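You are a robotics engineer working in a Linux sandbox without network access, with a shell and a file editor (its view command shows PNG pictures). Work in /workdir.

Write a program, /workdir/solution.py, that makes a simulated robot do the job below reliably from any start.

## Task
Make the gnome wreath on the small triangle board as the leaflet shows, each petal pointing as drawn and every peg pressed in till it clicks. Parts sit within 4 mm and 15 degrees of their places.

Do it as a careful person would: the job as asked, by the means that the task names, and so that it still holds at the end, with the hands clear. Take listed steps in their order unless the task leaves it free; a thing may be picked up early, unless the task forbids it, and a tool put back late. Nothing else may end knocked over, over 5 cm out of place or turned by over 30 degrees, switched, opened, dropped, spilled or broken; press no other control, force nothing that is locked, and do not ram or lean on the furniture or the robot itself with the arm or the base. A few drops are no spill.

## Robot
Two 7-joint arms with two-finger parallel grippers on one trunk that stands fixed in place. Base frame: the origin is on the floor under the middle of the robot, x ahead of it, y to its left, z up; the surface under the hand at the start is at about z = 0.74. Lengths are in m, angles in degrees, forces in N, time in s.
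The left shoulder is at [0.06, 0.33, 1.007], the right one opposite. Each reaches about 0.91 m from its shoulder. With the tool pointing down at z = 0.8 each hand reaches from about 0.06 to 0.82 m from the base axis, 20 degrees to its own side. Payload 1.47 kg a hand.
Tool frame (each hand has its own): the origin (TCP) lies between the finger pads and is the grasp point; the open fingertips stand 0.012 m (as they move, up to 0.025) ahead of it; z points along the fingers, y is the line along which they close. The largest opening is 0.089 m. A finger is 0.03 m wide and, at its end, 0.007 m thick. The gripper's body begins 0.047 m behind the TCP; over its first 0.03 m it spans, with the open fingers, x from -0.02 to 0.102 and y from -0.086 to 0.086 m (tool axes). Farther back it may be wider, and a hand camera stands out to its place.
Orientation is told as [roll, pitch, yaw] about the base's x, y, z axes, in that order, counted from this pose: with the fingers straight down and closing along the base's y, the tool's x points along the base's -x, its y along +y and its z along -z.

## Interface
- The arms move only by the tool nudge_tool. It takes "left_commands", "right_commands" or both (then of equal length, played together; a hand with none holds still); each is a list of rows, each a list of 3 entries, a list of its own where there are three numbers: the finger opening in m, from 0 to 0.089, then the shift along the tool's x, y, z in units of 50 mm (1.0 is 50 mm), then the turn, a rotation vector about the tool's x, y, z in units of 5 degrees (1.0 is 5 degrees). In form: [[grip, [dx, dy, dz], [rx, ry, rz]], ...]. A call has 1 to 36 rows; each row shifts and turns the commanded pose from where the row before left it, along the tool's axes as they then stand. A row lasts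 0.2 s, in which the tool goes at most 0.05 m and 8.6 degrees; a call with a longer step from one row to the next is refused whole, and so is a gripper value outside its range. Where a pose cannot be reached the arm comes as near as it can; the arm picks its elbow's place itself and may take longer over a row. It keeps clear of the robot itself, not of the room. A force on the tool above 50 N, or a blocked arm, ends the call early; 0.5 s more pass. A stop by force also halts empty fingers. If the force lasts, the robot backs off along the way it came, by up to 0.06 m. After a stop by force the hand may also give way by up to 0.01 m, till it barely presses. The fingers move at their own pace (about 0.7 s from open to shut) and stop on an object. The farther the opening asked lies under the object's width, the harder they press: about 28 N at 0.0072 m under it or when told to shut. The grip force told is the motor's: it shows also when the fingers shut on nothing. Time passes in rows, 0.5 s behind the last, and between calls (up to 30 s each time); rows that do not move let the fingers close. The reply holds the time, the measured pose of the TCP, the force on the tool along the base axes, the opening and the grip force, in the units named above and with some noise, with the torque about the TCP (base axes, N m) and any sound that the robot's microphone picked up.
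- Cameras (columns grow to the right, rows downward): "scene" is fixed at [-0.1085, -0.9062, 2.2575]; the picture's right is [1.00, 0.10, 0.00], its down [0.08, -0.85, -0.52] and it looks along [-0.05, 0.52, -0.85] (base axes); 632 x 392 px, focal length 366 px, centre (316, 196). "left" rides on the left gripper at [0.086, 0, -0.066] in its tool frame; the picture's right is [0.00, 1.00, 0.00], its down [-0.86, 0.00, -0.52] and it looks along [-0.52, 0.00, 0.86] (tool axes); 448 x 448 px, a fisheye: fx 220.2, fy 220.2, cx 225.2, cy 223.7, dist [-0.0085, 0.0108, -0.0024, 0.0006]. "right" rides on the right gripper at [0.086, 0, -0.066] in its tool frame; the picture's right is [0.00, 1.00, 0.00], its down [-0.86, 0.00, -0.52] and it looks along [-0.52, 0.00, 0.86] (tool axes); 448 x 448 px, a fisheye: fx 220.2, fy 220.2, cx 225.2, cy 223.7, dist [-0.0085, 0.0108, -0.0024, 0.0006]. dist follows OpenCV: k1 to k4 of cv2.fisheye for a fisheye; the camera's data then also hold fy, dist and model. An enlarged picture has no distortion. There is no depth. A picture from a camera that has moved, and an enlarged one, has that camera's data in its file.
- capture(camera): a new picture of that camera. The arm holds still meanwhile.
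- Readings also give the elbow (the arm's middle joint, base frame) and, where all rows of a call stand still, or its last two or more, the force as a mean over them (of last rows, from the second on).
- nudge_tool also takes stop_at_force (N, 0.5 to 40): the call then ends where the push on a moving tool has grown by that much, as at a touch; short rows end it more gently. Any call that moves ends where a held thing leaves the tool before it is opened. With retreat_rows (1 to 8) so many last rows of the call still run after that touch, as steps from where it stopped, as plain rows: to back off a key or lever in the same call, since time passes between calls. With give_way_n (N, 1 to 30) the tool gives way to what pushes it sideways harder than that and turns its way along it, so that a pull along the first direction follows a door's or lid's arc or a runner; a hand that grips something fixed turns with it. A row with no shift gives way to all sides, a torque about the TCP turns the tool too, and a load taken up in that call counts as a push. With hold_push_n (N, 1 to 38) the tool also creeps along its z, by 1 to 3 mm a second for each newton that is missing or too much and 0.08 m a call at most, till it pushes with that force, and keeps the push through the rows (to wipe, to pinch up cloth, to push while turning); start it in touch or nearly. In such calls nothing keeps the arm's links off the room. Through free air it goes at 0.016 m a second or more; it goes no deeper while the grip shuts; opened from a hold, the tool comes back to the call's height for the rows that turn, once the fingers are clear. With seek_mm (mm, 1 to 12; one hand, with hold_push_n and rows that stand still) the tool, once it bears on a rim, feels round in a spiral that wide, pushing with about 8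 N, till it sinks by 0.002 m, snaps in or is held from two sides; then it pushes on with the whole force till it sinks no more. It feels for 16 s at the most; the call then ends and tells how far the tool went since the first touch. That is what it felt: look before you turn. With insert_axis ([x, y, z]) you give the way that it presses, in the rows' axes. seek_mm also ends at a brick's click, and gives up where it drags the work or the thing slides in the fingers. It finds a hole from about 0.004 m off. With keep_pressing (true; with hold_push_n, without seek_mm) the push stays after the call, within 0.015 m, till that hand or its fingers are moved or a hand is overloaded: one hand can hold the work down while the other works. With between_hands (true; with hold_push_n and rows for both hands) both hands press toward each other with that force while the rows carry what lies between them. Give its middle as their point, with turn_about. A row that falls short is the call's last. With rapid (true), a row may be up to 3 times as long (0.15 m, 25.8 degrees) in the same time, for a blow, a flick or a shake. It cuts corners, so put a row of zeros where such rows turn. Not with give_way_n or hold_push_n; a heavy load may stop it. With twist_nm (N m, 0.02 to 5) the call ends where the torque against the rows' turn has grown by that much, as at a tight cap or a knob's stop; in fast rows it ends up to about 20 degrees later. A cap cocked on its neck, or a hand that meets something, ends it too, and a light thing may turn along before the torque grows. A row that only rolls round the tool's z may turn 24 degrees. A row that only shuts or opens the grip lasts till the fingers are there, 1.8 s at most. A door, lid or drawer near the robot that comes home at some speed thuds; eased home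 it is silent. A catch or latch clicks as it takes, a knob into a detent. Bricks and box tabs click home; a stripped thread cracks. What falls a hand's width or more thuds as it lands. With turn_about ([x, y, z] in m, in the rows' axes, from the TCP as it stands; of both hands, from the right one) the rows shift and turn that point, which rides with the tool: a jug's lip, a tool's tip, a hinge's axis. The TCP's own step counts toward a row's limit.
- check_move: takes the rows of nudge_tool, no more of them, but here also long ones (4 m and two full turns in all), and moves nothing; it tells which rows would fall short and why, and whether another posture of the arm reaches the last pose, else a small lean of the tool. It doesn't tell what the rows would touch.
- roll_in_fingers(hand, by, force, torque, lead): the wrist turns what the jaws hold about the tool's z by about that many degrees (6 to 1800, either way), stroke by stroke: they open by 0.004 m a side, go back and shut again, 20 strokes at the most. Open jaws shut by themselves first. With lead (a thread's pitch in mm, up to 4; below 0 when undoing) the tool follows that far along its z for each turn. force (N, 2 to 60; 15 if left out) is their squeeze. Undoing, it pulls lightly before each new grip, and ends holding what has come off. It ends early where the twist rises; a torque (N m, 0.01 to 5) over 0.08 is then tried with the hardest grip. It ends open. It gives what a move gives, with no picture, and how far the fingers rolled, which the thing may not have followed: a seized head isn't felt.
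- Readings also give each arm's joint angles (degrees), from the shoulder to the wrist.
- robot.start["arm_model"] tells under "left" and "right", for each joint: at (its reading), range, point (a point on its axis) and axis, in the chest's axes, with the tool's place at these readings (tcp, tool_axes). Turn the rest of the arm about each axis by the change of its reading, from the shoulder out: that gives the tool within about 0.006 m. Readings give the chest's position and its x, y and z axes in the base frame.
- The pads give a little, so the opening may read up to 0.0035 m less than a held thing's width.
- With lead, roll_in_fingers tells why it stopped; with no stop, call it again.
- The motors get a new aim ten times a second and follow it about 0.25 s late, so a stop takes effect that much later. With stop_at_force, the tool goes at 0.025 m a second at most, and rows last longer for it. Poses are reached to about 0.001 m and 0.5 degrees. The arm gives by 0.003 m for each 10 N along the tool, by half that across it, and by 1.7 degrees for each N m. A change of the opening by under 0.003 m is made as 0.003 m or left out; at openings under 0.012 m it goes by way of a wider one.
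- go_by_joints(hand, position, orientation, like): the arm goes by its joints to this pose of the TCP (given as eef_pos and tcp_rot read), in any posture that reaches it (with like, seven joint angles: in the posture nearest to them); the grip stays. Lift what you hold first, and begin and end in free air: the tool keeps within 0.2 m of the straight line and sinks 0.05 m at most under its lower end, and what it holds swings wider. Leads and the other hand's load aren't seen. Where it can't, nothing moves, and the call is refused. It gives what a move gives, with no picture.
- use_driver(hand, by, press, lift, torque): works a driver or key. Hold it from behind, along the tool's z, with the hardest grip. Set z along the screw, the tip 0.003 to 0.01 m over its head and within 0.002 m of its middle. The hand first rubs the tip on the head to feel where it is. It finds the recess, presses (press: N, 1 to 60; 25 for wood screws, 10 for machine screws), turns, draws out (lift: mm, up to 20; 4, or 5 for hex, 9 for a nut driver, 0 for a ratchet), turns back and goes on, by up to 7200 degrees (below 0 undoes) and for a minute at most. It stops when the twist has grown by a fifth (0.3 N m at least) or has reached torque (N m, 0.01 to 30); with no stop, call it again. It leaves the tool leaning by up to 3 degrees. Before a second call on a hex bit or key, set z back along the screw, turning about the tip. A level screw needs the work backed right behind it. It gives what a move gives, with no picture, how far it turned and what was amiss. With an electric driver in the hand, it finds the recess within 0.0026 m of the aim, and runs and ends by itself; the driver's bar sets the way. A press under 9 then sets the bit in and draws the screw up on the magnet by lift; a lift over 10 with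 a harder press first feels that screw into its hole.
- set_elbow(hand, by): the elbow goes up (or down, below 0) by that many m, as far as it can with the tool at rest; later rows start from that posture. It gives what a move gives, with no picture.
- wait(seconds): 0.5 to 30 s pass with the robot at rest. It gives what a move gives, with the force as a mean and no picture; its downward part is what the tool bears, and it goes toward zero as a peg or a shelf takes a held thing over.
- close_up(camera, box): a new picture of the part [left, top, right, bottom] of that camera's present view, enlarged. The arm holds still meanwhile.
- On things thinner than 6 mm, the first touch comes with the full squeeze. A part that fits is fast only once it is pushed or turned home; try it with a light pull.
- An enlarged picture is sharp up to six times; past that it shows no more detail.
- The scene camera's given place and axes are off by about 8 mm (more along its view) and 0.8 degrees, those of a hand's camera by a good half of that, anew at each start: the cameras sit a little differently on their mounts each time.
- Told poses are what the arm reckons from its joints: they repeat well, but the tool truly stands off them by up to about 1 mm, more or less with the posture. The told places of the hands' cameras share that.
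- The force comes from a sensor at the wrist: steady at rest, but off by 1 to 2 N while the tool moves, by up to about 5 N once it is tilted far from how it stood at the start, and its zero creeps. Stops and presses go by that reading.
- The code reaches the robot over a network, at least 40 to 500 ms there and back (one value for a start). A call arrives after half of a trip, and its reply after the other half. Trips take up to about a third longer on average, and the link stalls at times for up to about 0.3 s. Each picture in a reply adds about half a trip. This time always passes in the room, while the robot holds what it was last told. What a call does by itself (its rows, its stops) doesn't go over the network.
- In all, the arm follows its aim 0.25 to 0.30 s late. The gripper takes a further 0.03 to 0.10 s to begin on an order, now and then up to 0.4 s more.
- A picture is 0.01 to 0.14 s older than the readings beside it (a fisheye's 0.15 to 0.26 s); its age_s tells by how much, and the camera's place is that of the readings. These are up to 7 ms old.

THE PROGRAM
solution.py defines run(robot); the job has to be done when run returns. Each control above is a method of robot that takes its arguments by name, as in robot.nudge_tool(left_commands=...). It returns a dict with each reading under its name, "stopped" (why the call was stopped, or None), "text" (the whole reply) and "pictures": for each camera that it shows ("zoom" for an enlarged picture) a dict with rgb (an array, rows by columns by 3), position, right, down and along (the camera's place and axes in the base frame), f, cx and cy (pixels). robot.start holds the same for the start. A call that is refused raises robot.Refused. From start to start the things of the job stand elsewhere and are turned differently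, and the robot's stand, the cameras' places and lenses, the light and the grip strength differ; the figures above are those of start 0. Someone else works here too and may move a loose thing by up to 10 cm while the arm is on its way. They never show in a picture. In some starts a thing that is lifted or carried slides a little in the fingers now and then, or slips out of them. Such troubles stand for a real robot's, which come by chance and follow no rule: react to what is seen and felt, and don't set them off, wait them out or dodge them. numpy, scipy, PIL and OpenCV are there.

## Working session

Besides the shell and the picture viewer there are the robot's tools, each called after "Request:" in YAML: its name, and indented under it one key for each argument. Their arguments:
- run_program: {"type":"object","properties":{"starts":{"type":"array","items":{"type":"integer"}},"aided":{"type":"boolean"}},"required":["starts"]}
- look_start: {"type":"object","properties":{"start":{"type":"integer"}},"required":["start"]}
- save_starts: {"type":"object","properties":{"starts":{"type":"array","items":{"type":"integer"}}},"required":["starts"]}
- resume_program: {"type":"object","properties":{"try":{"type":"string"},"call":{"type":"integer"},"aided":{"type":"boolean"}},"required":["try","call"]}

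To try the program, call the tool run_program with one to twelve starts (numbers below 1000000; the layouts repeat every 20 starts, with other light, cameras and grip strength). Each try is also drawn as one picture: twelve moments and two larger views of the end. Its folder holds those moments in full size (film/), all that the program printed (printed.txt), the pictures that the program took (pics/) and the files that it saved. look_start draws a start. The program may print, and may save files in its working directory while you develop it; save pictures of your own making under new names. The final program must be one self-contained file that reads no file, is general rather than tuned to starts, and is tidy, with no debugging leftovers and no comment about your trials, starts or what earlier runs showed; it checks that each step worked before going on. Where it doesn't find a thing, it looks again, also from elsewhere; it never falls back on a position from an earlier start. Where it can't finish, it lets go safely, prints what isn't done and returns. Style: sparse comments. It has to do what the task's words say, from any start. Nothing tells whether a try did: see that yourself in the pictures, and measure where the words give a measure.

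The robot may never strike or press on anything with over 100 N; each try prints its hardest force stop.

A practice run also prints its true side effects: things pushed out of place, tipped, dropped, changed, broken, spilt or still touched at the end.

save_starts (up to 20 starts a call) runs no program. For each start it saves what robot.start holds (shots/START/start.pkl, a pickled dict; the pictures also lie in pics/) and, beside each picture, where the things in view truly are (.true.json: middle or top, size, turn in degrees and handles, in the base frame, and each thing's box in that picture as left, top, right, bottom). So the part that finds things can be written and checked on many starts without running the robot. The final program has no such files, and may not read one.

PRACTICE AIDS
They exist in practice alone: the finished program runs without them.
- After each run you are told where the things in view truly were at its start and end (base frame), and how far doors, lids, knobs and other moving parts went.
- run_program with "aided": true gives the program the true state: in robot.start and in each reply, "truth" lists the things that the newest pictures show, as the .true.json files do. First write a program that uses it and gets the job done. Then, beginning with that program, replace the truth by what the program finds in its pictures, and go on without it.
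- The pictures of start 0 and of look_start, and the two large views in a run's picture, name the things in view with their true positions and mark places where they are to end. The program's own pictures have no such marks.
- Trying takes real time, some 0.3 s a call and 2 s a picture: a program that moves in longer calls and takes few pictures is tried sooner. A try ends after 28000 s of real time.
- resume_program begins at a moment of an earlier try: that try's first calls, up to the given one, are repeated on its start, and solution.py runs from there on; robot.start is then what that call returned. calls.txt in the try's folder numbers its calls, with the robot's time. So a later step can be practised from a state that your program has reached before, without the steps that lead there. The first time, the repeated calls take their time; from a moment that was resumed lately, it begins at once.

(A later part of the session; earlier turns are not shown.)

```bash
cd /workdir && cat src/d_camera* src/e_track* src/f_models*
```

```text
# ---------------------------------------------------------------- cameras

CAMERA_MOUNT = pose(np.array([Y, [-0.8557, 0, -0.5175], [-0.5175, 0, 0.8557]]).T, [0.086, 0, -0.066])

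# From the logarithms of the colours to brightness, red over green and green over blue.
TONES = np.array([[0.2, 1, 0], [0.4, -1, 1], [0.4, 0, -1]], np.float32)


class View:
    """An undistorted picture from a hand's camera, with both hands as they stood."""

    def __init__(self, picture, side, tool, mount, hands, cast=(0, 0, 0)):
        self.rgb = np.ascontiguousarray(picture['rgb'])
        self.f = picture['f']
        self.centre = np.array([picture['cx'], picture['cy']]) - 0.5
        self.side, self.tool, self.hands, self.cast = side, tool, hands, cast
        self.size = np.array(self.rgb.shape[1::-1])
        self.set_mount(mount)

    def set_mount(self, mount):
        self.T = self.tool @ mount
        self.eye = self.T[:3, 3]

    def relative_to(self, T):
        """Moves the view into this frame."""
        mount = inv(self.tool) @ self.T
        self.tool, self.hands = inv(T) @ self.tool, [(inv(T) @ tool, width) for tool, width in self.hands]
        self.set_mount(mount)
        return self

    def local(self, points):
        return (points - self.eye) @ self.T[:3, :3]

    def project(self, points):
        q = self.local(points)
        return self.f * q[..., :2] / np.maximum(q[..., 2:], 1e-3) + self.centre

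    def rays(self, pixels):
        q = (np.asarray(pixels) - self.centre) / self.f
        return np.concatenate([q, np.ones_like(q[..., :1])], axis=-1) @ self.T[:3, :3].T

    def on_level(self, pixels, z):
        d = self.rays(pixels)
        return self.eye + d * (z - self.eye[2]) / np.minimum(d[..., 2:], -1e-3)

    @cached_property
    def light(self):
        return cv2.GaussianBlur(self.rgb.astype(np.float32), (0, 0), 0.8) + 8

    @property
    def tones(self):
        return (np.log(self.light) @ TONES - self.cast).astype(np.float32)

    def sample(self, picture, points):
        pixels = self.project(points).astype(np.float32).reshape(len(points), -1, 2)
        values = cv2.remap(picture, pixels, None, cv2.INTER_LINEAR, borderMode=cv2.BORDER_REPLICATE)
        return values.reshape(points.shape[:-1] + picture.shape[2:])

    def tones_at(self, points):
        return np.log(self.sample(self.light, points[None])[0]) @ TONES - self.cast

    def holds(self, pixels, margin=0):
        return np.all((pixels >= margin) & (pixels <= self.size - 1 - margin), axis=-1)


def dark_dots(view, diameter):
    """Middles of the dark dots of about this many pixels across on a pale grey ground."""
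    smooth = cv2.GaussianBlur(view.rgb.astype(np.float32), (0, 0), 0.7)
    size = 2 * int(diameter * 1.1) + 3
    ground = cv2.morphologyEx(smooth, cv2.MORPH_CLOSE, cv2.getStructuringElement(cv2.MORPH_ELLIPSE, (size, size)))
    depth = 1 - smooth[..., 2] / (ground[..., 2] + 1)
    labels, _ = ndimage.label((depth > 0.3) & (ground[..., 2] > 0.7 * ground[..., 0]) & (ground[..., 2] > 35))
    dots = []
    for k, (rows, cols) in enumerate(ndimage.find_objects(labels)):
        blob = labels[rows, cols] == k + 1
        if not 0.12 * diameter ** 2 < blob.sum() < 2.5 * diameter ** 2 or blob.mean() < 0.5:
            continue
        top, left = max(rows.start - 2, 0), max(cols.start - 2, 0)
        weight = np.clip((depth[top:rows.stop + 2, left:cols.stop + 2] - 0.12) / 0.35, 0, 1)
        row, col = ndimage.center_of_mass(weight)
        dots.append((left + col, top + row))
    return np.array(dots).reshape(-1, 2)


def match_pattern(points, pattern, tolerance):
    """The level pose that lays the most pattern points on the points, and how many it lays."""
    found, model = points[:, 0] + 1j * points[:, 1], pattern[:, 0] + 1j * pattern[:, 1]
    i, j = np.triu_indices(len(found), 1)
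    a, b = np.nonzero(np.abs(model[:, None] - model) > 0.07)
    m, n = np.nonzero(np.abs(np.abs(found[i] - found[j])[:, None] - np.abs(model[a] - model[b])) < tolerance)
    if not len(m):
        return None, 0
    turn = np.exp(1j * np.angle((found[j] - found[i])[m] / (model[b] - model[a])[n]))
    origin = (found[i] + found[j])[m] / 2 - turn * (model[a] + model[b])[n] / 2
    laid = origin[:, None] + turn[:, None] * model
    miss = cKDTree(points[:, :2]).query(np.stack([laid.real, laid.imag], -1), distance_upper_bound=tolerance)[0]
    k = np.argmin(np.minimum(miss, tolerance).sum(1))
    T = pose(rot(Z * np.angle(turn[k])), [origin[k].real, origin[k].imag, points[0, 2]])
    return T, int((miss[k] < tolerance).sum())


def colour_cast(views, board):
    """The tint that a camera gives the grey board."""
    spots = apply(board, np.array([(x, y, 0) for x in range(-30, 31, 10) for y in range(-130, 60, 10)]) * MM)
    tones = [view.tones_at(spots)[view.holds(view.project(spots))] for view in views]
    return np.median(np.vstack(tones), axis=0) * [0, 1, 1]


# ---------------------------------------------------------------- fitting a shape to pictures

def in_sight(view, points, screens):
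    """Which points the picture shows, past the hands and the screens (pairs of solid and pose)."""
    seen = view.holds(view.project(points), 3)
    way = np.linalg.norm(points - view.eye, axis=1)
    for solid, T in [(gripper(width), T) for T, width in view.hands] + screens:
        back = inv(T)
        seen &= solid.entry(apply(back, view.eye), apply(back, points)) > 1 - 1.5 * MM / way
    return seen


def nearest_edges(view, points, normals, contrasts, span):
    """How far along each normal the likeliest edge lies, and how clear it is."""
    pixel = np.median(np.linalg.norm(view.project(points + MM * normals) - view.project(points), axis=1))
    step = max(0.7 / pixel, 0.35) * MM
    marks = np.arange(-int(span / step) - 2, int(span / step) + 3) * step
    along = np.cross(normals, unit(points - view.eye))[:, None] * np.array([[-2], [0], [2]]) * step
    light = view.sample(view.light, (points[:, None] + along)[:, :, None] + normals[:, None, None] * marks[:, None])
    tones = light / light.mean((1, 2), keepdims=True) @ TONES
    change = np.gradient(tones.mean(1), axis=1)
    rise = np.maximum(-np.einsum('ijk,ik->ij', change, contrasts), 0) + 0.35 * np.linalg.norm(change, axis=-1)
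    rise -= np.linalg.norm(tones[:, 2] - tones[:, 0], axis=-1) / 8
    rise *= 0.5 * MM / step
    before, here, after = rise[:, :-2], rise[:, 1:-1], rise[:, 2:]
    peaks = np.where((here >= before) & (here > after), np.maximum(here - 0.005, 0), 0)
    best = np.arange(len(points)), (peaks * np.exp(-(marks[1:-1] / span) ** 2)).argmax(1)
    fine = (after - before)[best] / np.maximum(2 * (2 * here - before - after)[best], 1e-6)
    return marks[1:-1][best[1]] + step * np.clip(fine, -1, 1), peaks[best] / (peaks[best] + 0.03)


def outline_edges(solid, T, views, screens, span, swell=0.0):
    found, spacing = [np.zeros((0, 8))], max(solid.radius / 25, 1.5 * MM)
    for view in views:
        points, normals, contrasts = solid.outline(apply(inv(T), view.eye), spacing)
        points, normals = apply(T, points + swell * normals), normals @ T[:3, :3].T
        seen = in_sight(view, points + MM * normals, screens)
        if seen.any():
            offsets, clear = nearest_edges(view, points[seen], normals[seen], contrasts[seen], span)
            found.append(np.c_[points[seen], normals[seen], offsets, clear])
    found = np.vstack(found)
    return found[:, :3], found[:, 3:6], found[:, 6], found[:, 7]


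ANY_WAY, LEVEL = (1, 1, 1, 1, 1, 1), (1, 1, 0, 0, 0, 1)
Fit = namedtuple('Fit', 'T score merit')


def track(solid, T, views, screens, spans=(4, 3, 2, 1.5), freedom=ANY_WAY):
    """The pose near T whose outline lies on the pictures' edges, with the share of it that does.

    Blur makes outlines swell or shrink, which is fitted as a seventh unknown.
    """
    stiffness = np.diag(np.r_[np.repeat([0.3, 3e-5], 3) / (np.square(freedom) + 1e-8), 10])
    pivot, total = apply(T, solid.middle), np.zeros(7)
    for span in np.array(spans) * MM:
        points, normals, offsets, clear = outline_edges(solid, T, views, screens, span, total[6])
        if len(points) < 12:
            return Fit(T, 0.0, -np.inf)
        J = np.c_[normals, np.cross(points - pivot - total[:3], normals), np.ones(len(points))]
        step = np.zeros(7)
        for softness in (1, 0.5, 0.3, 0.25):
            weights = clear / (1 + ((offsets - J @ step) / (softness * span)) ** 2) ** 2
            step = np.linalg.solve(J.T * weights @ J + stiffness, J.T * weights @ offsets - stiffness @ total)
        matches = clear * np.exp(-((offsets - J @ step) / MM) ** 2)
        T = shift(pivot + total[:3]) @ twist(step) @ shift(-pivot - total[:3]) @ T
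        total += step
    return Fit(T, matches.mean(), (matches - 0.2).sum() / len(views))


def best_fit(solid, starts, views, screens, penalty=lambda T: 0, freedom=ANY_WAY):
    """Tracks from many starts and drops the worse ones round by round."""
    for spans in ((5, 3.5), (3, 2), (2, 1.5)):
        fits = [track(solid, T, views, screens, spans, freedom) for T in starts]
        fits.sort(key=lambda fit: penalty(fit.T) - fit.merit)
        starts = [fit.T for fit in fits[:max(len(fits) // 4, 3)]]
    return fits[0]


# ---------------------------------------------------------------- the kit and its parts
# Sizes are in millimetres. The board's frame has its origin on top, between the brim's holes,
# with y toward the tip. A part's frame has its origin at the foot, with the peg along -z.

TABLE_HEIGHT = 0.74
TABLE = -22.2 * MM
PEG = 11 * MM
LEAF_ROOT, LEAF_TIP = np.array([6.5, 0, 15.1]), np.array([84.0, 0, 49.0])
LEAF_AXIS = unit(LEAF_TIP - LEAF_ROOT)
LEAF_NORMAL = np.cross(LEAF_AXIS, Y)


def peg(x=0):
    return lathe((-11.2, 0.7), (-7.7, 3), (2, 3), sides=12, at=(x, 0))


def ball(radius, height):
    return directions(140) * radius * 1.008 + height * Z


def petal(colour):
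    sections = [(0, 7, 3), (0.22, 15.5, 3.8), (0.36, 19.5, 4.2), (0.5, 21.5, 4.1), (0.64, 20, 3.8),
                (0.78, 15.5, 2.7), (0.9, 8.6, 1.5), (1, 1.2, 0.5)]
    ring = lathe((0, 1), sides=8)
    leaf = np.vstack([LEAF_ROOT + s * (LEAF_TIP - LEAF_ROOT) + ring[:, :1] * wide * Y + ring[:, 1:2] * thick * LEAF_NORMAL
                      for s, wide, thick in sections])
    return Solid(lathe((0, 8.5), (22.6, 8.5)), leaf, peg(), contrasts=[colour, colour, WHITE])


def snowflake():
    arm = box((-2.7, 2.7), (0, 24), (0.8, 3.6))
    twigs = [box((-1.9, 1.9), (0, 7.4), (0.8, 3.6)) @ rot(Z * side).T + 15 * Y for side in (-1, 1)]
    blue = [piece @ rot(Z * k * 60 * DEG).T for k in range(6) for piece in [arm] + twigs]
    knob = lathe((1, 7.3), (10.5, 7.3), (14, 6.3), (16.8, 3.6), (17.8, 0.1))
    return Solid(*blue, knob, peg(), contrasts=[BLUE] * 18 + [WHITE] * 2)


def brim():
    body = np.vstack([box((-82.5, 82.5), (-12, 12), (35, 34)), box((-83.5, 83.5), (-15.5, 15.5), (6, 30)),
                      box((-79, 79), (-12, 12), (0, 1))])
    return Solid(body, peg(-40), peg(40))


SOLIDS = {
    'white petal': petal(WHITE),
    'red petal': petal(RED),
    'brim': brim(),
    'nose': Solid(ball(20.8, 20.5), peg(), contrasts=[PEACH, WHITE]),
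    'pompom': Solid(ball(19.4, 24), lathe((0, 6), (10, 6)), peg()),
    'snowflake': snowflake(),
}


def seat(x, y, z=0, turn=0):
    return pose(rot(Z * turn * DEG), np.array([x, y, z]) * MM)


def row(turn, *spots):
    return [seat(side * x, y, turn=turn) for x, y in spots for side in ((1, -1) if x else (1,))]


# The leaflet's steps, in their order.
STEPS = [
    ('white petal', row(-90, (0, -146), (44, -134), (88, -121))),
    ('white petal', row(-90, (22, -94), (66, -81))),
    ('brim', [seat(0, 0)]),
    ('nose', [seat(0, -43)]),
    ('white petal', row(-90, (54, -41))),
    ('red petal', row(90, (23, 75))),
    ('red petal', row(90, (0, 35), (46, 35))),
    ('pompom', [seat(0, 182)]),
    ('snowflake', [seat(0, 0, 35)]),
]
PLACES = [(kind, place) for kind, places in STEPS for place in places]

HOLES = np.array([T[:3, 3] for kind, T in PLACES if kind not in ('brim', 'snowflake')] + [X * 0.04, X * -0.04])

HOLDERS = (
    [('white petal', seat(x, -259.8, 1, -90)) for x in range(-135, 136, 54)]
    + [('white petal', seat(x, -366.8, 1, -90)) for x in range(-108, 109, 54)]
    + [('red petal', seat(x, 336, 1, 90)) for x in range(-120, 121, 60)]
    + [('brim', seat(55, 270.5, 1)), ('nose', seat(-105, 270.5, 1)),
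       ('pompom', seat(-110, 193, 1)), ('snowflake', seat(110, 193, 1))])

BOARD = Solid(np.vstack([lathe((-13, 10), (0, 10), at=at) for at in ((118, -150.6), (-118, -150.6), (7, 188), (-7, 188))]))

RACKS = Solid(
    box((-164.5, 164.5), (-451, 428), (-22, -13)),
    box((-148, 148), (-273, -247), (-13, 1)), box((-148, 148), (-298.5, -292), (-13, 27.5)),
    box((-121, 121), (-380, -354), (-13, 1)), box((-121, 121), (-405.5, -399), (-13, 27.5)),
    box((-133, 133), (323, 349), (-13, 1)), box((-133, 133), (368, 374.5), (-13, 27.5)),
    box((-125, 125), (257.5, 284), (-13, 1)),
    box((-123, -97), (180, 206), (-13, 1)), box((97, 123), (180, 206), (-13, 1)))

# The least share of its outline and of its colour that the pictures must show of a part.
EVIDENCE = {'white petal': (0.4, 0.5), 'red petal': (0.4, 0.6), 'brim': (0.45, 0.7), 'nose': (0.3, 0.7),
            'pompom': (0.28, 0.6), 'snowflake': (0.3, 0.4)}


def has_colour(kind, tones):
    red, yellow = tones[..., 1], tones[..., 2]
    if kind == 'red petal':
        return red > 0.7
    if kind == 'snowflake':
        return (red < -0.08) & (yellow < -0.04)
    if kind == 'nose':
        return (red > 0.12) & (red < 0.6) & (red - yellow > -0.07)
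    return (np.abs(red) < 0.13) & (np.abs(yellow) < 0.2)
```

```bash
cd /workdir && cat src/g_scan* src/h_setup* src/i_scene*
```

```text
# ---------------------------------------------------------------- finding things

def edge_map(view, level, cell, low, high):
    """The picture's edge directions as laid on a level plane, and that map's corner."""
    height = view.eye[2] - level
    low = np.maximum(np.minimum(low, view.eye[:2] + 1.5 * (low - view.eye[:2])), view.eye[:2] - height)
    high = np.minimum(np.maximum(high, view.eye[:2] + 1.5 * (high - view.eye[:2])), view.eye[:2] + height)
    if np.any(high - low < 10 * cell):
        return None
    spots = np.dstack(np.meshgrid(np.arange(low[0], high[0], cell), np.arange(low[1], high[1], cell), [level]))
    soft = cv2.GaussianBlur(view.tones, (0, 0), 1.3 * cell * view.f / height)
    flat = view.sample(soft @ np.float32([[1, 0], [0, 1.2], [0, 1.2]]), spots)
    slopes = np.dstack([cv2.Sobel(flat, -1, 1, 0), cv2.Sobel(flat, -1, 0, 1)]) / np.float32(8 * cell / MM)
    size = np.linalg.norm(slopes, axis=-1) + 1e-6
    peak = cv2.dilate(size, np.ones((5, 5), np.uint8))
    seen = view.holds(view.project(spots), 2) & (np.linalg.norm(spots - view.eye, axis=-1) < 1.42 * height)
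    slopes *= (seen * (size / peak) ** 1.2 / np.hypot(size, 0.02))[..., None]
    return slopes, np.dstack([(slopes ** 2).sum(-1), seen]).astype(np.float32), low


def edge_cloud(views, low, high, table, cell):
    """Points in space where the pictures agree on an edge: a sweep of level planes."""
    maps = [(view.eye, edge_map(view, table, cell, low, high)) for view in views]
    size = np.ceil((high - low) / cell).astype(int)
    best, heights = np.zeros((2, size[1], size[0]), np.float32)
    for z in table + np.arange(-1.5, 85, 1.5) * MM:
        total, tally = np.zeros((size[1], size[0], 4), np.float32), np.zeros((size[1], size[0], 2), np.float32)
        for eye, (slopes, counts, corner) in (entry for entry in maps if entry[1]):
            scale = (eye[2] - table) / (eye[2] - z)
            offset = (eye[:2] + scale * (low - eye[:2]) - corner) / cell
            first = np.clip(-offset / scale, 0, size).astype(int)
            last = np.clip((counts.shape[1::-1] - offset) / scale, 0, size).astype(int)
            if np.all(last > first):
                M = np.c_[scale * np.eye(2), offset + scale * first]
                for source, target in ((slopes, total), (counts, tally)):
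                    target[first[1]:last[1], first[0]:last[0]] += cv2.warpAffine(
                        source, M, (last - first).tolist(), flags=cv2.INTER_LINEAR | cv2.WARP_INVERSE_MAP)
        pairs = tally[..., 1] * (tally[..., 1] - 1)
        agreement = cv2.GaussianBlur((np.einsum('ijk,ijk->ij', total, total) - tally[..., 0]) / (pairs + 4), (0, 0), 0.8)
        heights[agreement > best] = z
        best = np.maximum(best, agreement)
    rows, cols = np.nonzero((best > 0.17) & (best > 0.87 * cv2.dilate(best, np.ones((3, 3), np.uint8))))
    return np.c_[low[0] + cell * cols, low[1] + cell * rows, heights[rows, cols]]


def clumps(points, gap, least):
    """The groups of at least so many points that hang together, the largest first."""
    pairs = cKDTree(points).query_pairs(gap, output_type='ndarray')
    links = coo_matrix((np.ones(len(pairs)), pairs.T), shape=(len(points),) * 2)
    labels = connected_components(links, directed=False)[1]
    counts = np.bincount(labels)
    return [points[labels == k] for k in np.argsort(-counts) if counts[k] >= least]


@lru_cache(maxsize=None)
def outlines(solid):
    """The solid's silhouette from every side, padded to one length, with weights."""
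    sides = directions(250)
    found = [solid.outline(solid.middle + 0.25 * side, solid.radius / 10)[0] - solid.middle for side in sides]
    count = max(map(len, found))
    return (sides, np.array([np.resize(points, (count, 3)) for points in found]),
            np.array([np.arange(count) < len(points) for points in found]))


def guesses(solid, cloud, clump, table, starts=500):
    """Poses whose silhouettes from above lie along the cloud, at the clump; the best first."""
    cell, chance = 2 * MM, np.random.default_rng(len(cloud))
    low = cloud.min(0) - 0.02
    grid = np.full(np.ceil((cloud.max(0) + 0.02 - low) / cell).astype(int), -1)
    grid[tuple(((cloud - low) / cell).astype(int).T)] = np.arange(len(cloud))
    nearest = grid[tuple(ndimage.distance_transform_edt(grid < 0, return_distances=False, return_indices=True))]
    sides, shapes, valid = outlines(solid)
    seeds = clump[chance.integers(len(clump), size=60)]
    seeds = np.array([cloud[np.linalg.norm(cloud - seed, axis=1) < solid.radius].mean(0) for seed in seeds])
    p = seeds[chance.integers(60, size=starts)] + chance.normal(0, 4 * MM, (starts, 3))
    R = Rotation.from_quat(chance.normal(size=(starts, 4))).as_matrix()
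    for k, soft in enumerate(np.geomspace(8 * MM, 1.8 * MM, 18)):
        side = (R[:, 2] @ sides.T).argmax(1)
        points = shapes[side] @ R.transpose(0, 2, 1) + p[:, None]
        cells = np.clip(((points - low) / cell).astype(int), 0, np.array(grid.shape) - 1)
        pull = cloud[nearest[cells[..., 0], cells[..., 1], cells[..., 2]]] - points
        match = valid[side] / (1 + (pull ** 2).sum(-1) / soft ** 2)
        sunk = np.maximum(table - (points[..., 2]).min(1), 0)
        merit = (match - 0.45 * valid[side]).sum(1) - sunk / MM
        weights = (match ** 2 / (match ** 2).sum(1, keepdims=True))[..., None]
        centre = (weights * points).sum(1)
        arms = points - centre[:, None]
        spread = (weights * arms).transpose(0, 2, 1) @ arms
        inertia = np.trace(spread, axis1=1, axis2=2)[:, None, None] * np.eye(3) - spread + 1e-6 * np.eye(3)
        turn = np.linalg.solve(inertia, (weights * np.cross(arms, pull)).sum(1)[..., None])[..., 0]
        step = Rotation.from_rotvec(1.5 * turn).as_matrix()
        R, p = step @ R, (step @ (p - centre)[..., None])[..., 0] + centre + 1.5 * (weights * pull).sum(1)
        keep = np.argsort(-merit)[:len(p) // 2 if k in (3, 7) else len(p)]
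        R, p = R[keep], p[keep]
    return [pose(r, middle - r @ solid.middle) for r, middle in zip(R, p)]


def alike(solid, A, B, tolerance):
    """Whether the solid fills much the same space at both poses."""
    probes = np.vstack([piece[[0, len(piece) // 2, -1]] for piece in solid.pieces])
    return solid.distance(apply(inv(B) @ A, probes)).max() < tolerance


def colour_share(kind, T, views, screens):
    """How much of what the pictures show at this pose has the part's colour."""
    points = apply(T, SOLIDS[kind].skin[::5])
    votes = [[False]]
    for view in views:
        seen = points[in_sight(view, points, screens)]
        if len(seen):
            votes.append(has_colour(kind, view.tones_at(seen)))
    return np.concatenate(votes).mean()


def beside_colour(kind, cloud, views):
    """The cloud's points that most pictures show next to the part's colour."""
    votes, counts = np.zeros((2, len(cloud)))
    for view in views if len(cloud) else []:
        size = 2 * int(2.5 * MM * view.f / (view.eye[2] - cloud[0, 2]) + 0.5) + 1
        mask = cv2.medianBlur(has_colour(kind, view.tones).astype(np.uint8), 3)
        seen = view.holds(view.project(cloud))
        if seen.any():
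            votes[seen] += view.sample(cv2.dilate(mask, np.ones((size, size), np.uint8)), cloud[seen, None])[:, 0]
            counts[seen] += 1
    return cloud[votes > 0.6 * counts]


def from_above(views, point):
    return [view for view in views if angle(view.eye - point, Z) < 42 * DEG and view.holds(view.project(point), 10)]


def distinct(solid, poses, count):
    chosen = []
    for T in poses:
        if len(chosen) < count and not any(alike(solid, T, other, 4 * MM) for other in chosen):
            chosen.append(T)
    return chosen


# ---------------------------------------------------------------- getting one's bearings

def holes_seen(view, board):
    return dark_dots(view, 6.5 * MM * view.f / np.linalg.norm(view.eye - board[:3, 3]))


def find_board(hands):
    """The board's rough pose, from the pattern of its holes."""
    for x, y in ((0.45, 0), (0.45, 0.18), (0.45, -0.18), (0.6, 0), (0.35, 0.1), (0.35, -0.1)):
        arm = hands.left if y >= 0 else hands.right
        guess = shift([x, y, TABLE_HEIGHT - TABLE])
        arm.other.park()
        arm.move(arm.facing(guess[:3, 3], arm.sign * 90 * DEG, 0.38, 20 * DEG), rest=2)
        view = arm.look(guess[:3, 3], 0.25)
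        dots = holes_seen(view, guess)
        if len(dots) >= 10:
            board, count = max((match_pattern(view.on_level(dots, guess[2, 3] + rise), HOLES, 4 * MM)
                                for rise in (0, -0.015, 0.015)), key=lambda match: match[1])
            if count >= 12:
                return board
    raise Setback("the board isn't in sight")


def slanted_views(arm, target):
    away = heading(arm.bearing(target))
    views = []
    for turn, lean in ((20, 0 * Z), (110, 25 * away), (110, -25 * away), (200, 30 * np.cross(away, Z))):
        arm.move(arm.facing(target, arm.bearing(target) + arm.sign * turn * DEG, 0.24, 15 * DEG, lean * DEG), rest=2)
        views.append(arm.look(target, 0.16))
    return views


def scan_side(arm, kit):
    """Pictures straight down over this arm's half of the table."""
    side = arm.sign * np.sign(kit[1, 1])
    views = []
    for lane, x in enumerate((0.21, 0.09, -0.03, -0.15)):
        eyes = [apply(kit, [x + 0.025 * (-1) ** k, side * (0.06 * (1 - lane % 2) + 0.12 * k), 0.29]) for k in range(5)]
        views += arm.fly_over(eyes[::-1] if lane % 2 else eyes)
    return views


def calibrate(arm, views, board):
    """Fits the camera's seat on the hand and its tint; returns the board's pose as this arm sees it."""
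    dots = [holes_seen(view, board) for view in views]

    def level(x):
        return pose(rot(Z * x[9]), x[6:9])

    def misses(x, pairs):
        for view in views:
            view.set_mount(CAMERA_MOUNT @ twist(x))
        errors = [(view.project(apply(level(x), holes)) - pixels).ravel() for view, holes, pixels in pairs]
        return np.concatenate(errors + [x[:3] / 0.02, x[3:6] / 0.05])

    x = np.r_[np.zeros(6), board[:3, 3], rotvec(board)[2]]
    for tolerance in (18, 10, 4, 2):
        pairs = []
        for view, pixels in zip(views, dots):
            miss, nearest = cKDTree(view.on_level(pixels, x[8])).query(apply(level(x), HOLES))
            pairs.append((view, HOLES[miss < tolerance * MM], pixels[nearest[miss < tolerance * MM]]))
        x = least_squares(misses, x, loss='soft_l1', f_scale=0.3, x_scale=1e-3, args=(pairs,)).x
        misses(x, pairs)
    if sum(len(holes) for _, holes, _ in pairs) < 40:
        raise Setback("too few of the board's holes are seen")
    arm.mount, arm.cast = CAMERA_MOUNT @ twist(x), colour_cast(views[:4], level(x))
    for view in views:
        view.cast = arm.cast
    return level(x)


# ---------------------------------------------------------------- the model of the table

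def turned(axis, degrees, about):
    return [shift(about) @ pose(rot(axis * turn * DEG)) @ shift(-about) for turn in degrees]


def look_alikes(kind):
    """Changes of pose that leave the part's outline much the same."""
    if 'petal' in kind:
        middle = (LEAF_ROOT + LEAF_TIP) / 2 * MM
        return [end @ roll for end in turned(LEAF_NORMAL, (0, 180), middle)
                for roll in turned(LEAF_AXIS, range(0, 360, 60), middle)]
    if kind == 'brim':
        return [shift(X * along) @ roll for roll in turned(X, range(0, 360, 90), Z * 0.0175)
                for along in (0, -0.008, 0.008)]
    if kind == 'snowflake':
        return [flip @ spin for flip in turned(X, (0, 180), Z * 0.002)
                for spin in turned(Z, (0, 20, 40), Z * 0.002)]
    middle = SOLIDS[kind].pieces[0].mean(0)
    return [shift(middle) @ pose(rot(between(Z, way))) @ shift(-middle) for way in np.vstack([Z, directions(120)])]


class Part:
    """A part and what is known of it. Its state is 'racked', 'loose', 'held' or 'placed'."""

    def __init__(self, kind, T, state):
        self.kind, self.solid, self.T, self.state = kind, SOLIDS[kind], T, state
        self.examined, self.misses = False, []

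    @property
    def middle(self):
        return apply(self.T, self.solid.middle)


class Scene:
    def __init__(self, board):
        self.kit = self.board = board
        self.table = board[2, 3] + TABLE
        self.parts = []
        self.leaflet = []
        self.clutter = np.zeros((0, 3))

    def things(self, near, reach=0.2, without=None):
        """The solids with their poses that lie near a point."""
        parts = [part for part in self.parts if part is not without and part.state != 'held'
                 and np.linalg.norm(part.middle - near) < reach + part.solid.radius]
        return [(RACKS, self.kit), (BOARD, self.board)] + self.leaflet + [(part.solid, part.T) for part in parts]

    def move_board(self, board):
        for part in self.parts:
            if part.state == 'placed':
                part.T = board @ inv(self.board) @ part.T
        self.board = board

    def gap_to(self, part, places):
        """How far the part lies from under what will stand at these places."""
        cover = np.vstack([apply(self.board @ place, SOLIDS[kind].skin[::4]) for kind, place in places])
        return cKDTree(cover[:, :2]).query(apply(part.T, part.solid.skin[::4])[:, :2])[0].min()

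    def headroom(self, points):
        """The height at which a hand with its load passes over these points."""
        level = self.table + 0.17
        while any(solid.distance(apply(inv(T), points * [1, 1, 0] + level * Z)).min() < 0.07 for solid, T in self.leaflet):
            level += 0.02
        return level

    def overlap(self, solid, T, things):
        """How deep the solid would reach into the table or the things."""
        points = apply(T, solid.skin[::3])
        return max([self.table - points[:, 2].min()] + [-other.distance(apply(inv(U), points)).min() for other, U in things])

    def confirms(self, kind, fit, views, things):
        least_score, least_colour = EVIDENCE[kind]
        return fit.score > least_score and colour_share(kind, fit.T, views, things) > least_colour

    def check_holders(self, views):
        for kind, place in HOLDERS:
            part = Part(kind, self.kit @ place, 'racked')
            seen, things = from_above(views, part.middle), self.things(part.middle, 0.05)
            fit = track(part.solid, part.T, seen, things, (3, 2, 1.5), LEVEL)
            if self.confirms(kind, fit, seen, things) and np.linalg.norm(fit.T[:3, 3] - part.T[:3, 3]) < 3 * MM:
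                part.T = fit.T
                self.parts.append(part)

    def find_leaflet(self, cloud):
        """Looks for a broad slope behind the tray and fills the space under it."""
        behind = cloud[apply(inv(self.kit), cloud)[:, 0] > 0.18] - self.table * Z
        best = np.zeros((0, 3)), 0, 0, 0
        for yaw in np.arange(-45, 46) * DEG:
            for slope in np.arange(35, 71, 5) * DEG:
                foot = behind @ (heading(yaw) - Z / np.tan(slope))
                bins = np.round(foot / 0.004)
                values, counts = np.unique(bins[behind[:, 2] > 0.012], return_counts=True)
                if len(counts) and counts.max() > best[1]:
                    best = behind[np.abs(bins - values[counts.argmax()]) <= 1], counts.max(), yaw, slope
        points, count, yaw, slope = best
        if count > 100:
            points = clumps(points, 0.04, 1)[0] @ rot(Z * yaw) / MM
            foot, sides = np.median(points[:, 0] - points[:, 2] / np.tan(slope)), [points[:, 1].min() - 5, points[:, 1].max() + 5]
            wedge = np.vstack([box((foot - 4, foot + 400), sides, [0]), box([foot + 240 / np.tan(slope)], sides, [244])])
            self.leaflet = [(Solid(wedge), pose(rot(Z * yaw), self.table * Z))]

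    def unexplained(self, cloud, things):
        for solid, T in things:
            near = np.linalg.norm(cloud - apply(T, solid.middle), axis=1) < solid.radius + 0.01
            near[near] = solid.distance(apply(inv(T), cloud[near])) < (2.5 if solid in (RACKS, BOARD) else 4) * MM
            cloud = cloud[~near]
        return cloud

    def refit(self, kind, starts, views, without=None):
        """The best fit among these poses and the look-alikes of the best, and whether it convinces."""
        solid = SOLIDS[kind]
        things = self.things(apply(starts[0], solid.middle), 0.12, without)

        def penalty(T):
            return 2 * max(self.overlap(solid, T, things) / MM - 3, 0)

        fit = best_fit(solid, starts, views, things, penalty)
        if fit.score < 0.7 * EVIDENCE[kind][0]:
            return fit, False
        fit = best_fit(solid, [fit.T @ change for change in look_alikes(kind)], views, things, penalty)
        taken = any(np.linalg.norm(apply(T, other.middle) - apply(fit.T, solid.middle)) < 6 * MM for other, T in things)
        return fit, self.confirms(kind, fit, views, things) and penalty(fit.T) < 5 and not taken

    def wanting(self):
        """The kinds of which fewer parts are known than the job takes."""
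        return [kind for kind in SOLIDS
                if sum(part.kind == kind for part in self.parts) < sum(entry[0] == kind for entry in PLACES)]

    def search(self, views, middle, span, kinds):
        """Adds the loose parts that the pictures show within span of the middle; returns doubtful spots."""
        cloud = edge_cloud(views, middle[:2] - span, middle[:2] + span, self.table, 1.25 * MM)
        cloud = cloud[cloud[:, 2] > self.table + 2.5 * MM]
        if not self.leaflet:
            self.find_leaflet(cloud)
        cloud = self.unexplained(cloud, self.things(middle, 1))
        doubts = []
        for kind in kinds:
            solid, coloured = SOLIDS[kind], beside_colour(kind, cloud, views)
            queue = clumps(coloured, 7 * MM, 30)
            while queue:
                clump = queue.pop(0)
                nearby = coloured[cKDTree(clump).query(coloured)[0] < solid.radius]
                starts = distinct(solid, guesses(solid, nearby, clump, self.table), 8)
                fit, sure = self.refit(kind, starts, from_above(views, clump.mean(0)))
                spot = apply(fit.T, solid.middle)
                if np.any(np.abs(spot - middle)[:2] > span) or len(from_above(views, spot)) < 3:
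                    continue
                if sure:
                    self.parts.append(Part(kind, fit.T, 'loose'))
                    cloud, coloured, *queue = (self.unexplained(points, [(solid, fit.T)])
                                               for points in [cloud, coloured, clump] + queue)
                    queue = [points for points in queue if len(points) >= 30]
                else:
                    doubts.append((fit.score * colour_share(kind, fit.T, from_above(views, spot), []), kind, spot))
        kept = np.any(np.abs(self.clutter[:, :2] - middle[:2]) > span, axis=1)
        self.clutter = np.vstack([self.clutter[kept]] + clumps(cloud, 5 * MM, 60))
        return [(kind, spot) for _, kind, spot in sorted(doubts, key=lambda doubt: -doubt[0])]
```

```bash
cd /workdir && cat src/j_grasps* src/k_plan*
```

```text
# ---------------------------------------------------------------- grasps

# G is the tool's pose in the part's frame. Passes counts the hand-overs before it can be pressed in.
Grasp = namedtuple('Grasp', 'G width opening passes cost')

SYMMETRY = {'brim': 2, 'snowflake': 6, 'nose': 24, 'pompom': 24}


def spins(kind):
    return turned(Z, np.linspace(0, 360, SYMMETRY.get(kind, 1), endpoint=False), 0 * Z)


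# Small tilts of a grasp that the closing fingers take out again, with their costs.
SKEWS = list(zip(turned(X, (0, -16, 16), 0.018 * Z), (0, 1.2, 1.2)))


def grips(point, approach, closing, depth, width, passes, cost):
    """Grasps whose fingertips reach depth past the point, either way round, opened wide or just enough."""
    origin = np.array(point) * MM + approach * (depth * MM - fingertip(width * MM))
    return [Grasp(pose(np.array([np.cross(side, approach), side, approach]).T, origin),
                  width * MM, (width + play) * MM, passes, cost + extra)
            for side in (closing, -closing) for play, extra in ((16, 0), (9, 1))]


def peg_grips():
    return [grasp for turn in range(0, 180, 45) for grasp in grips((0, 0, -1.5), Z, heading(turn * DEG), 0, 6, 1, 1)]


def on_leaf(along):
    return LEAF_ROOT + along * (LEAF_TIP - LEAF_ROOT)


def petal_grips():
    found = peg_grips()
    for x, pitch, cost in ((-4.5, 0, 0), (-2, 0, 0.5), (-4.5, 20, 1), (-3, 40, 2)):
        found += grips((x, 0, 14), rot(-Y * pitch * DEG) @ -Z, Y, 8, 17, 0, cost)
    for pitch in (70, 100, 130, 155, 180, 205, 225):
        found += grips((-1, 0, 6), rot(-Y * pitch * DEG) @ -Z, Y, 6, 17, 2, 0)
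    for turn in range(-30, 211, 20):
        for along, depth, cost in ((0.55, 10, 0), (0.55, 4, 1.5), (0.4, 9, 1)):
            found += grips(on_leaf(along), rot(LEAF_NORMAL * turn * DEG) @ Y, LEAF_NORMAL, depth, 11, 1,
                           cost + 2 * (abs(turn - 90) > 100))
    for pitch in (0, -20, 20):
        for face, passes in ((1, 1), (-1, 2)):
            found += grips(on_leaf(0.5), rot(Y * pitch * DEG) @ LEAF_NORMAL * face, Y, 4, 43, passes, 3 + abs(pitch) / 20)
    return found


def ball_grips(radius, height):
    found = []
    for pitch in range(0, 166, 15):
        approach = rot(Y * pitch * DEG) @ -Z
        for roll in (0, -35, 35) if pitch else (0,):
            for depth, cost in ((10, 0), (6, 0.7)):
                found += grips(height * Z, approach, rot(approach * roll * DEG) @ Y, depth, 2 * radius,
                               int(pitch > 50), cost + abs(roll) / 35)
    return found


def brim_grips():
    found = []
    for x in (0, -35, 35, -65, 65):
        for pitch in (0, -25, 25):
            cost, R = abs(x) / 40 + abs(pitch) / 25, rot(Y * pitch * DEG)
            found += grips((x, 0, 17.5), R @ -Z, Y, 7, 31, int(abs(x) > 40), cost)
            found += grips((x, 0, 17.5), R @ Z, Y, 7, 31, 1, cost)
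            if abs(x) != 35:
                found += grips((x, 0, 17.5), rot(Z * pitch * DEG) @ Y, Z, 7, 35, 1, cost)
    return found


def snowflake_grips():
    knob = [grasp for turn in (0, 30) for grasp in grips((0, 0, 5.5), -Z, heading(turn * DEG), 0, 14.6, 0, 0)]
    return knob + peg_grips() + grips((0, 11, 2.2), -Y, Z, 0, 4, 2, 0)


GRASPS = {'white petal': petal_grips(), 'red petal': petal_grips(), 'brim': brim_grips(),
          'nose': ball_grips(20.8, 20.5), 'pompom': ball_grips(19.4, 24), 'snowflake': snowflake_grips()}


# ---------------------------------------------------------------- planning
# A cost of one is a small drawback; an infinite cost rules a choice out.

PASS_COST = 4.0
MEETING = np.array([0.42, 0.0, 0.97])


def cheapest(options, rate):
    """The best of some (least cost, option) pairs, given a slow rating of what else each costs."""
    best = np.inf, None
    for least, option in sorted(options, key=lambda pair: pair[0]):
        if least >= best[0]:
            break
        extra, choice = rate(option, best[0] - least)
        if least + extra < best[0]:
            best = least + extra, choice
    return best


def sparse(points, middle):
    """All the points close to the middle, and ever fewer farther out."""
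    chance = np.random.default_rng(0).random(len(points))
    return points[chance * ((points - middle) ** 2).sum(1) ** 1.5 < 0.055 ** 3]


def crowding(tool, widths, points):
    """The cost of how close the hand comes to the points."""
    gap = min(gripper(width).distance(apply(inv(tool), points)).min() for width in widths) / MM
    return np.inf if gap < -4 else 0.6 * max(4 - gap, 0) + 2 * max(0.5 - gap, 0)


def tilt(tool):
    return angle(tool[:3, 2], -Z)


class Planner:
    def __init__(self, hands, scene, kind, place):
        self.hands, self.scene, self.kind = hands, scene, kind
        self.seat = scene.board @ place
        self.around_seat = self.surroundings(self.seat[:3, 3])
        self.finishes = {}

    def surroundings(self, middle, without=None):
        table = np.mgrid[-0.25:0.25:0.004, -0.25:0.25:0.004, 0:1].reshape(3, -1).T + [*middle[:2], self.scene.table]
        skins = [apply(T, solid.skin) for solid, T in self.scene.things(middle, 0.2, without)]
        return sparse(np.vstack([table] + skins), middle)

    def seating(self, arm, grasp):
        """The cost of pressing the part in from this grasp, and the tool's pose for it."""
        if grasp.passes or tilt(self.seat @ grasp.G) > 52 * DEG:
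            return np.inf, None

        def rate(tool, limit):
            cost = crowding(tool, (grasp.width, grasp.width + 9 * MM), self.around_seat)
            return cost + (arm.strain(tool) if cost < limit else 0), tool

        return cheapest([((tilt(self.seat @ grasp.G) / (30 * DEG)) ** 2 + 0.5 * (k > 0), self.seat @ spin @ grasp.G)
                         for k, spin in enumerate(spins(self.kind))], rate)

    def finish(self, arm, index):
        if (arm, index) not in self.finishes:
            self.finishes[arm, index] = self.seating(arm, GRASPS[self.kind][index])[0]
        return self.finishes[arm, index]

    def after_passes(self, arm, count):
        """The cost of so many hand-overs and of pressing from the best grasp then."""
        last = arm.other if count % 2 else arm
        options = [(grasp.cost + (tilt(grasp.G) / (30 * DEG)) ** 2, k) for k, grasp in enumerate(GRASPS[self.kind]) if not grasp.passes]
        return PASS_COST * count + cheapest(options, lambda k, limit: (self.finish(last, k), None))[0]

    def regrasping(self, arm, grasp):
        count = grasp.passes or (2 if self.kind.endswith(('petal', 'flake')) else 1)
        return min(self.after_passes(arm, count), self.after_passes(arm, count + 1) + 2) + 2 * (not grasp.passes)

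    def onward(self, arm, index):
        """The cost of all that follows once the arm has this grasp."""
        return min(self.finish(arm, index), self.regrasping(arm, GRASPS[self.kind][index]))

    def choices(self, part):
        """All grasps of the part with their least costs; those that failed before cost more."""
        for index, grasp in enumerate(GRASPS[self.kind]):
            for spin in spins(self.kind):
                G = spin @ grasp.G
                doubt = sum(2.5 * np.exp(-np.abs(G - miss).sum()) + 0.5 * (G[:3, 2] @ miss[:3, 2] > 0.9) for miss in part.misses)
                yield grasp.cost + doubt + PASS_COST * grasp.passes, index, grasp._replace(G=G)

    def pick(self, parts):
        """The best part to take, with the arm, the grasp and the tool's pose."""
        options, around = [], {}
        for part in parts:
            rank = 0 if part.state == 'racked' else 6 - 2 * part.examined - 26 * (self.scene.gap_to(part, PLACES) < 0.02)
            for cost, index, grasp in self.choices(part):
                for skew, extra in SKEWS if self.kind not in ('nose', 'pompom') else SKEWS[:1]:
                    tool = part.T @ grasp.G @ skew
                    for arm in self.hands if tilt(tool) < 62 * DEG else []:
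                        across_body = max(-arm.sign * part.middle[1], 0)
                        options.append((rank + cost + extra + (tilt(tool) / (35 * DEG)) ** 2 + across_body * (5 + 30 * across_body),
                                        (part, arm, index, grasp, tool)))

        def rate(option, limit):
            part, arm, index, grasp, tool = option
            if part not in around:
                things = self.scene.things(part.middle, 0.1, part)
                snag = max(self.scene.overlap(part.solid, shift(Z * rise) @ part.T, things) for rise in (0.015, 0.03, 0.045))
                around[part] = self.surroundings(part.middle, part), 5.0 * (snag > 2 * MM)
            points, cost = around[part]
            cost += crowding(tool, (grasp.width, grasp.opening), points)
            if cost < limit:
                cost += min(0.02 * (gripper(grasp.opening).distance(apply(inv(tool), self.scene.clutter)) < 0).sum(), 3)
                cost += max(arm.strain(tool), arm.strain(tool @ shift(-0.07 * Z)))
            if cost < limit:
                cost += self.onward(arm, index) - PASS_COST * grasp.passes
            return cost, (part, arm, grasp, tool)

        return cheapest(options, rate)

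    def meeting(self, giver, given, taken):
        """The cost and the part's pose at which both arms hold it with ease."""
        apart = unit(given.G[:3, 2] - taken.G[:3, 2]) * giver.sign
        along = unit(np.cross(apart, np.cross(given.G[:3, 2] + taken.G[:3, 2] + 1e-3 * given.G[:3, 0], apart)))
        level = np.array([np.cross(apart, along), -apart, -along])

        def rate(T, limit):
            cost = giver.strain(T @ given.G)
            for back in (0, 0.15):
                cost += giver.other.strain(T @ taken.G @ shift(-back * Z)) / 2 if cost < limit else 0
            return cost, T

        poses = [pose(rot(Z * yaw * DEG) @ rot(Y * pitch * DEG) @ level, MEETING) @ shift(-SOLIDS[self.kind].middle)
                 for pitch in range(0, 360, 30) for yaw in (0, -25, 25)]
        return cheapest([(sum((tilt(T @ grasp.G) / (90 * DEG)) ** 4 / 2 for grasp in (given, taken)) + 0.3 * (k % 3 > 0), T)
                         for k, T in enumerate(poses)], rate)

    def hand_over(self, giver):
        """The other arm's best grasp of the part that the giver holds, and the part's pose for it."""
        given = giver.grasp
        middle = SOLIDS[self.kind].middle
        holding, opened = (sparse(apply(given.G, gripper(width).skin), middle) for width in (given.width, given.width + 10 * MM))

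        def rate(option, limit):
            index, grasp = option
            cost = max(crowding(grasp.G, [grasp.opening], holding), crowding(grasp.G, [grasp.width], opened))
            if cost < limit:
                cost += self.onward(giver.other, index) - PASS_COST * grasp.passes
            if cost >= limit:
                return np.inf, None
            strain, T = self.meeting(giver, given, grasp)
            return cost + strain, (grasp, T)

        return cheapest([(cost, (index, grasp)) for cost, index, grasp in self.choices(giver.part)
                         if angle(grasp.G[:3, 2], given.G[:3, 2]) > 65 * DEG], rate)
```

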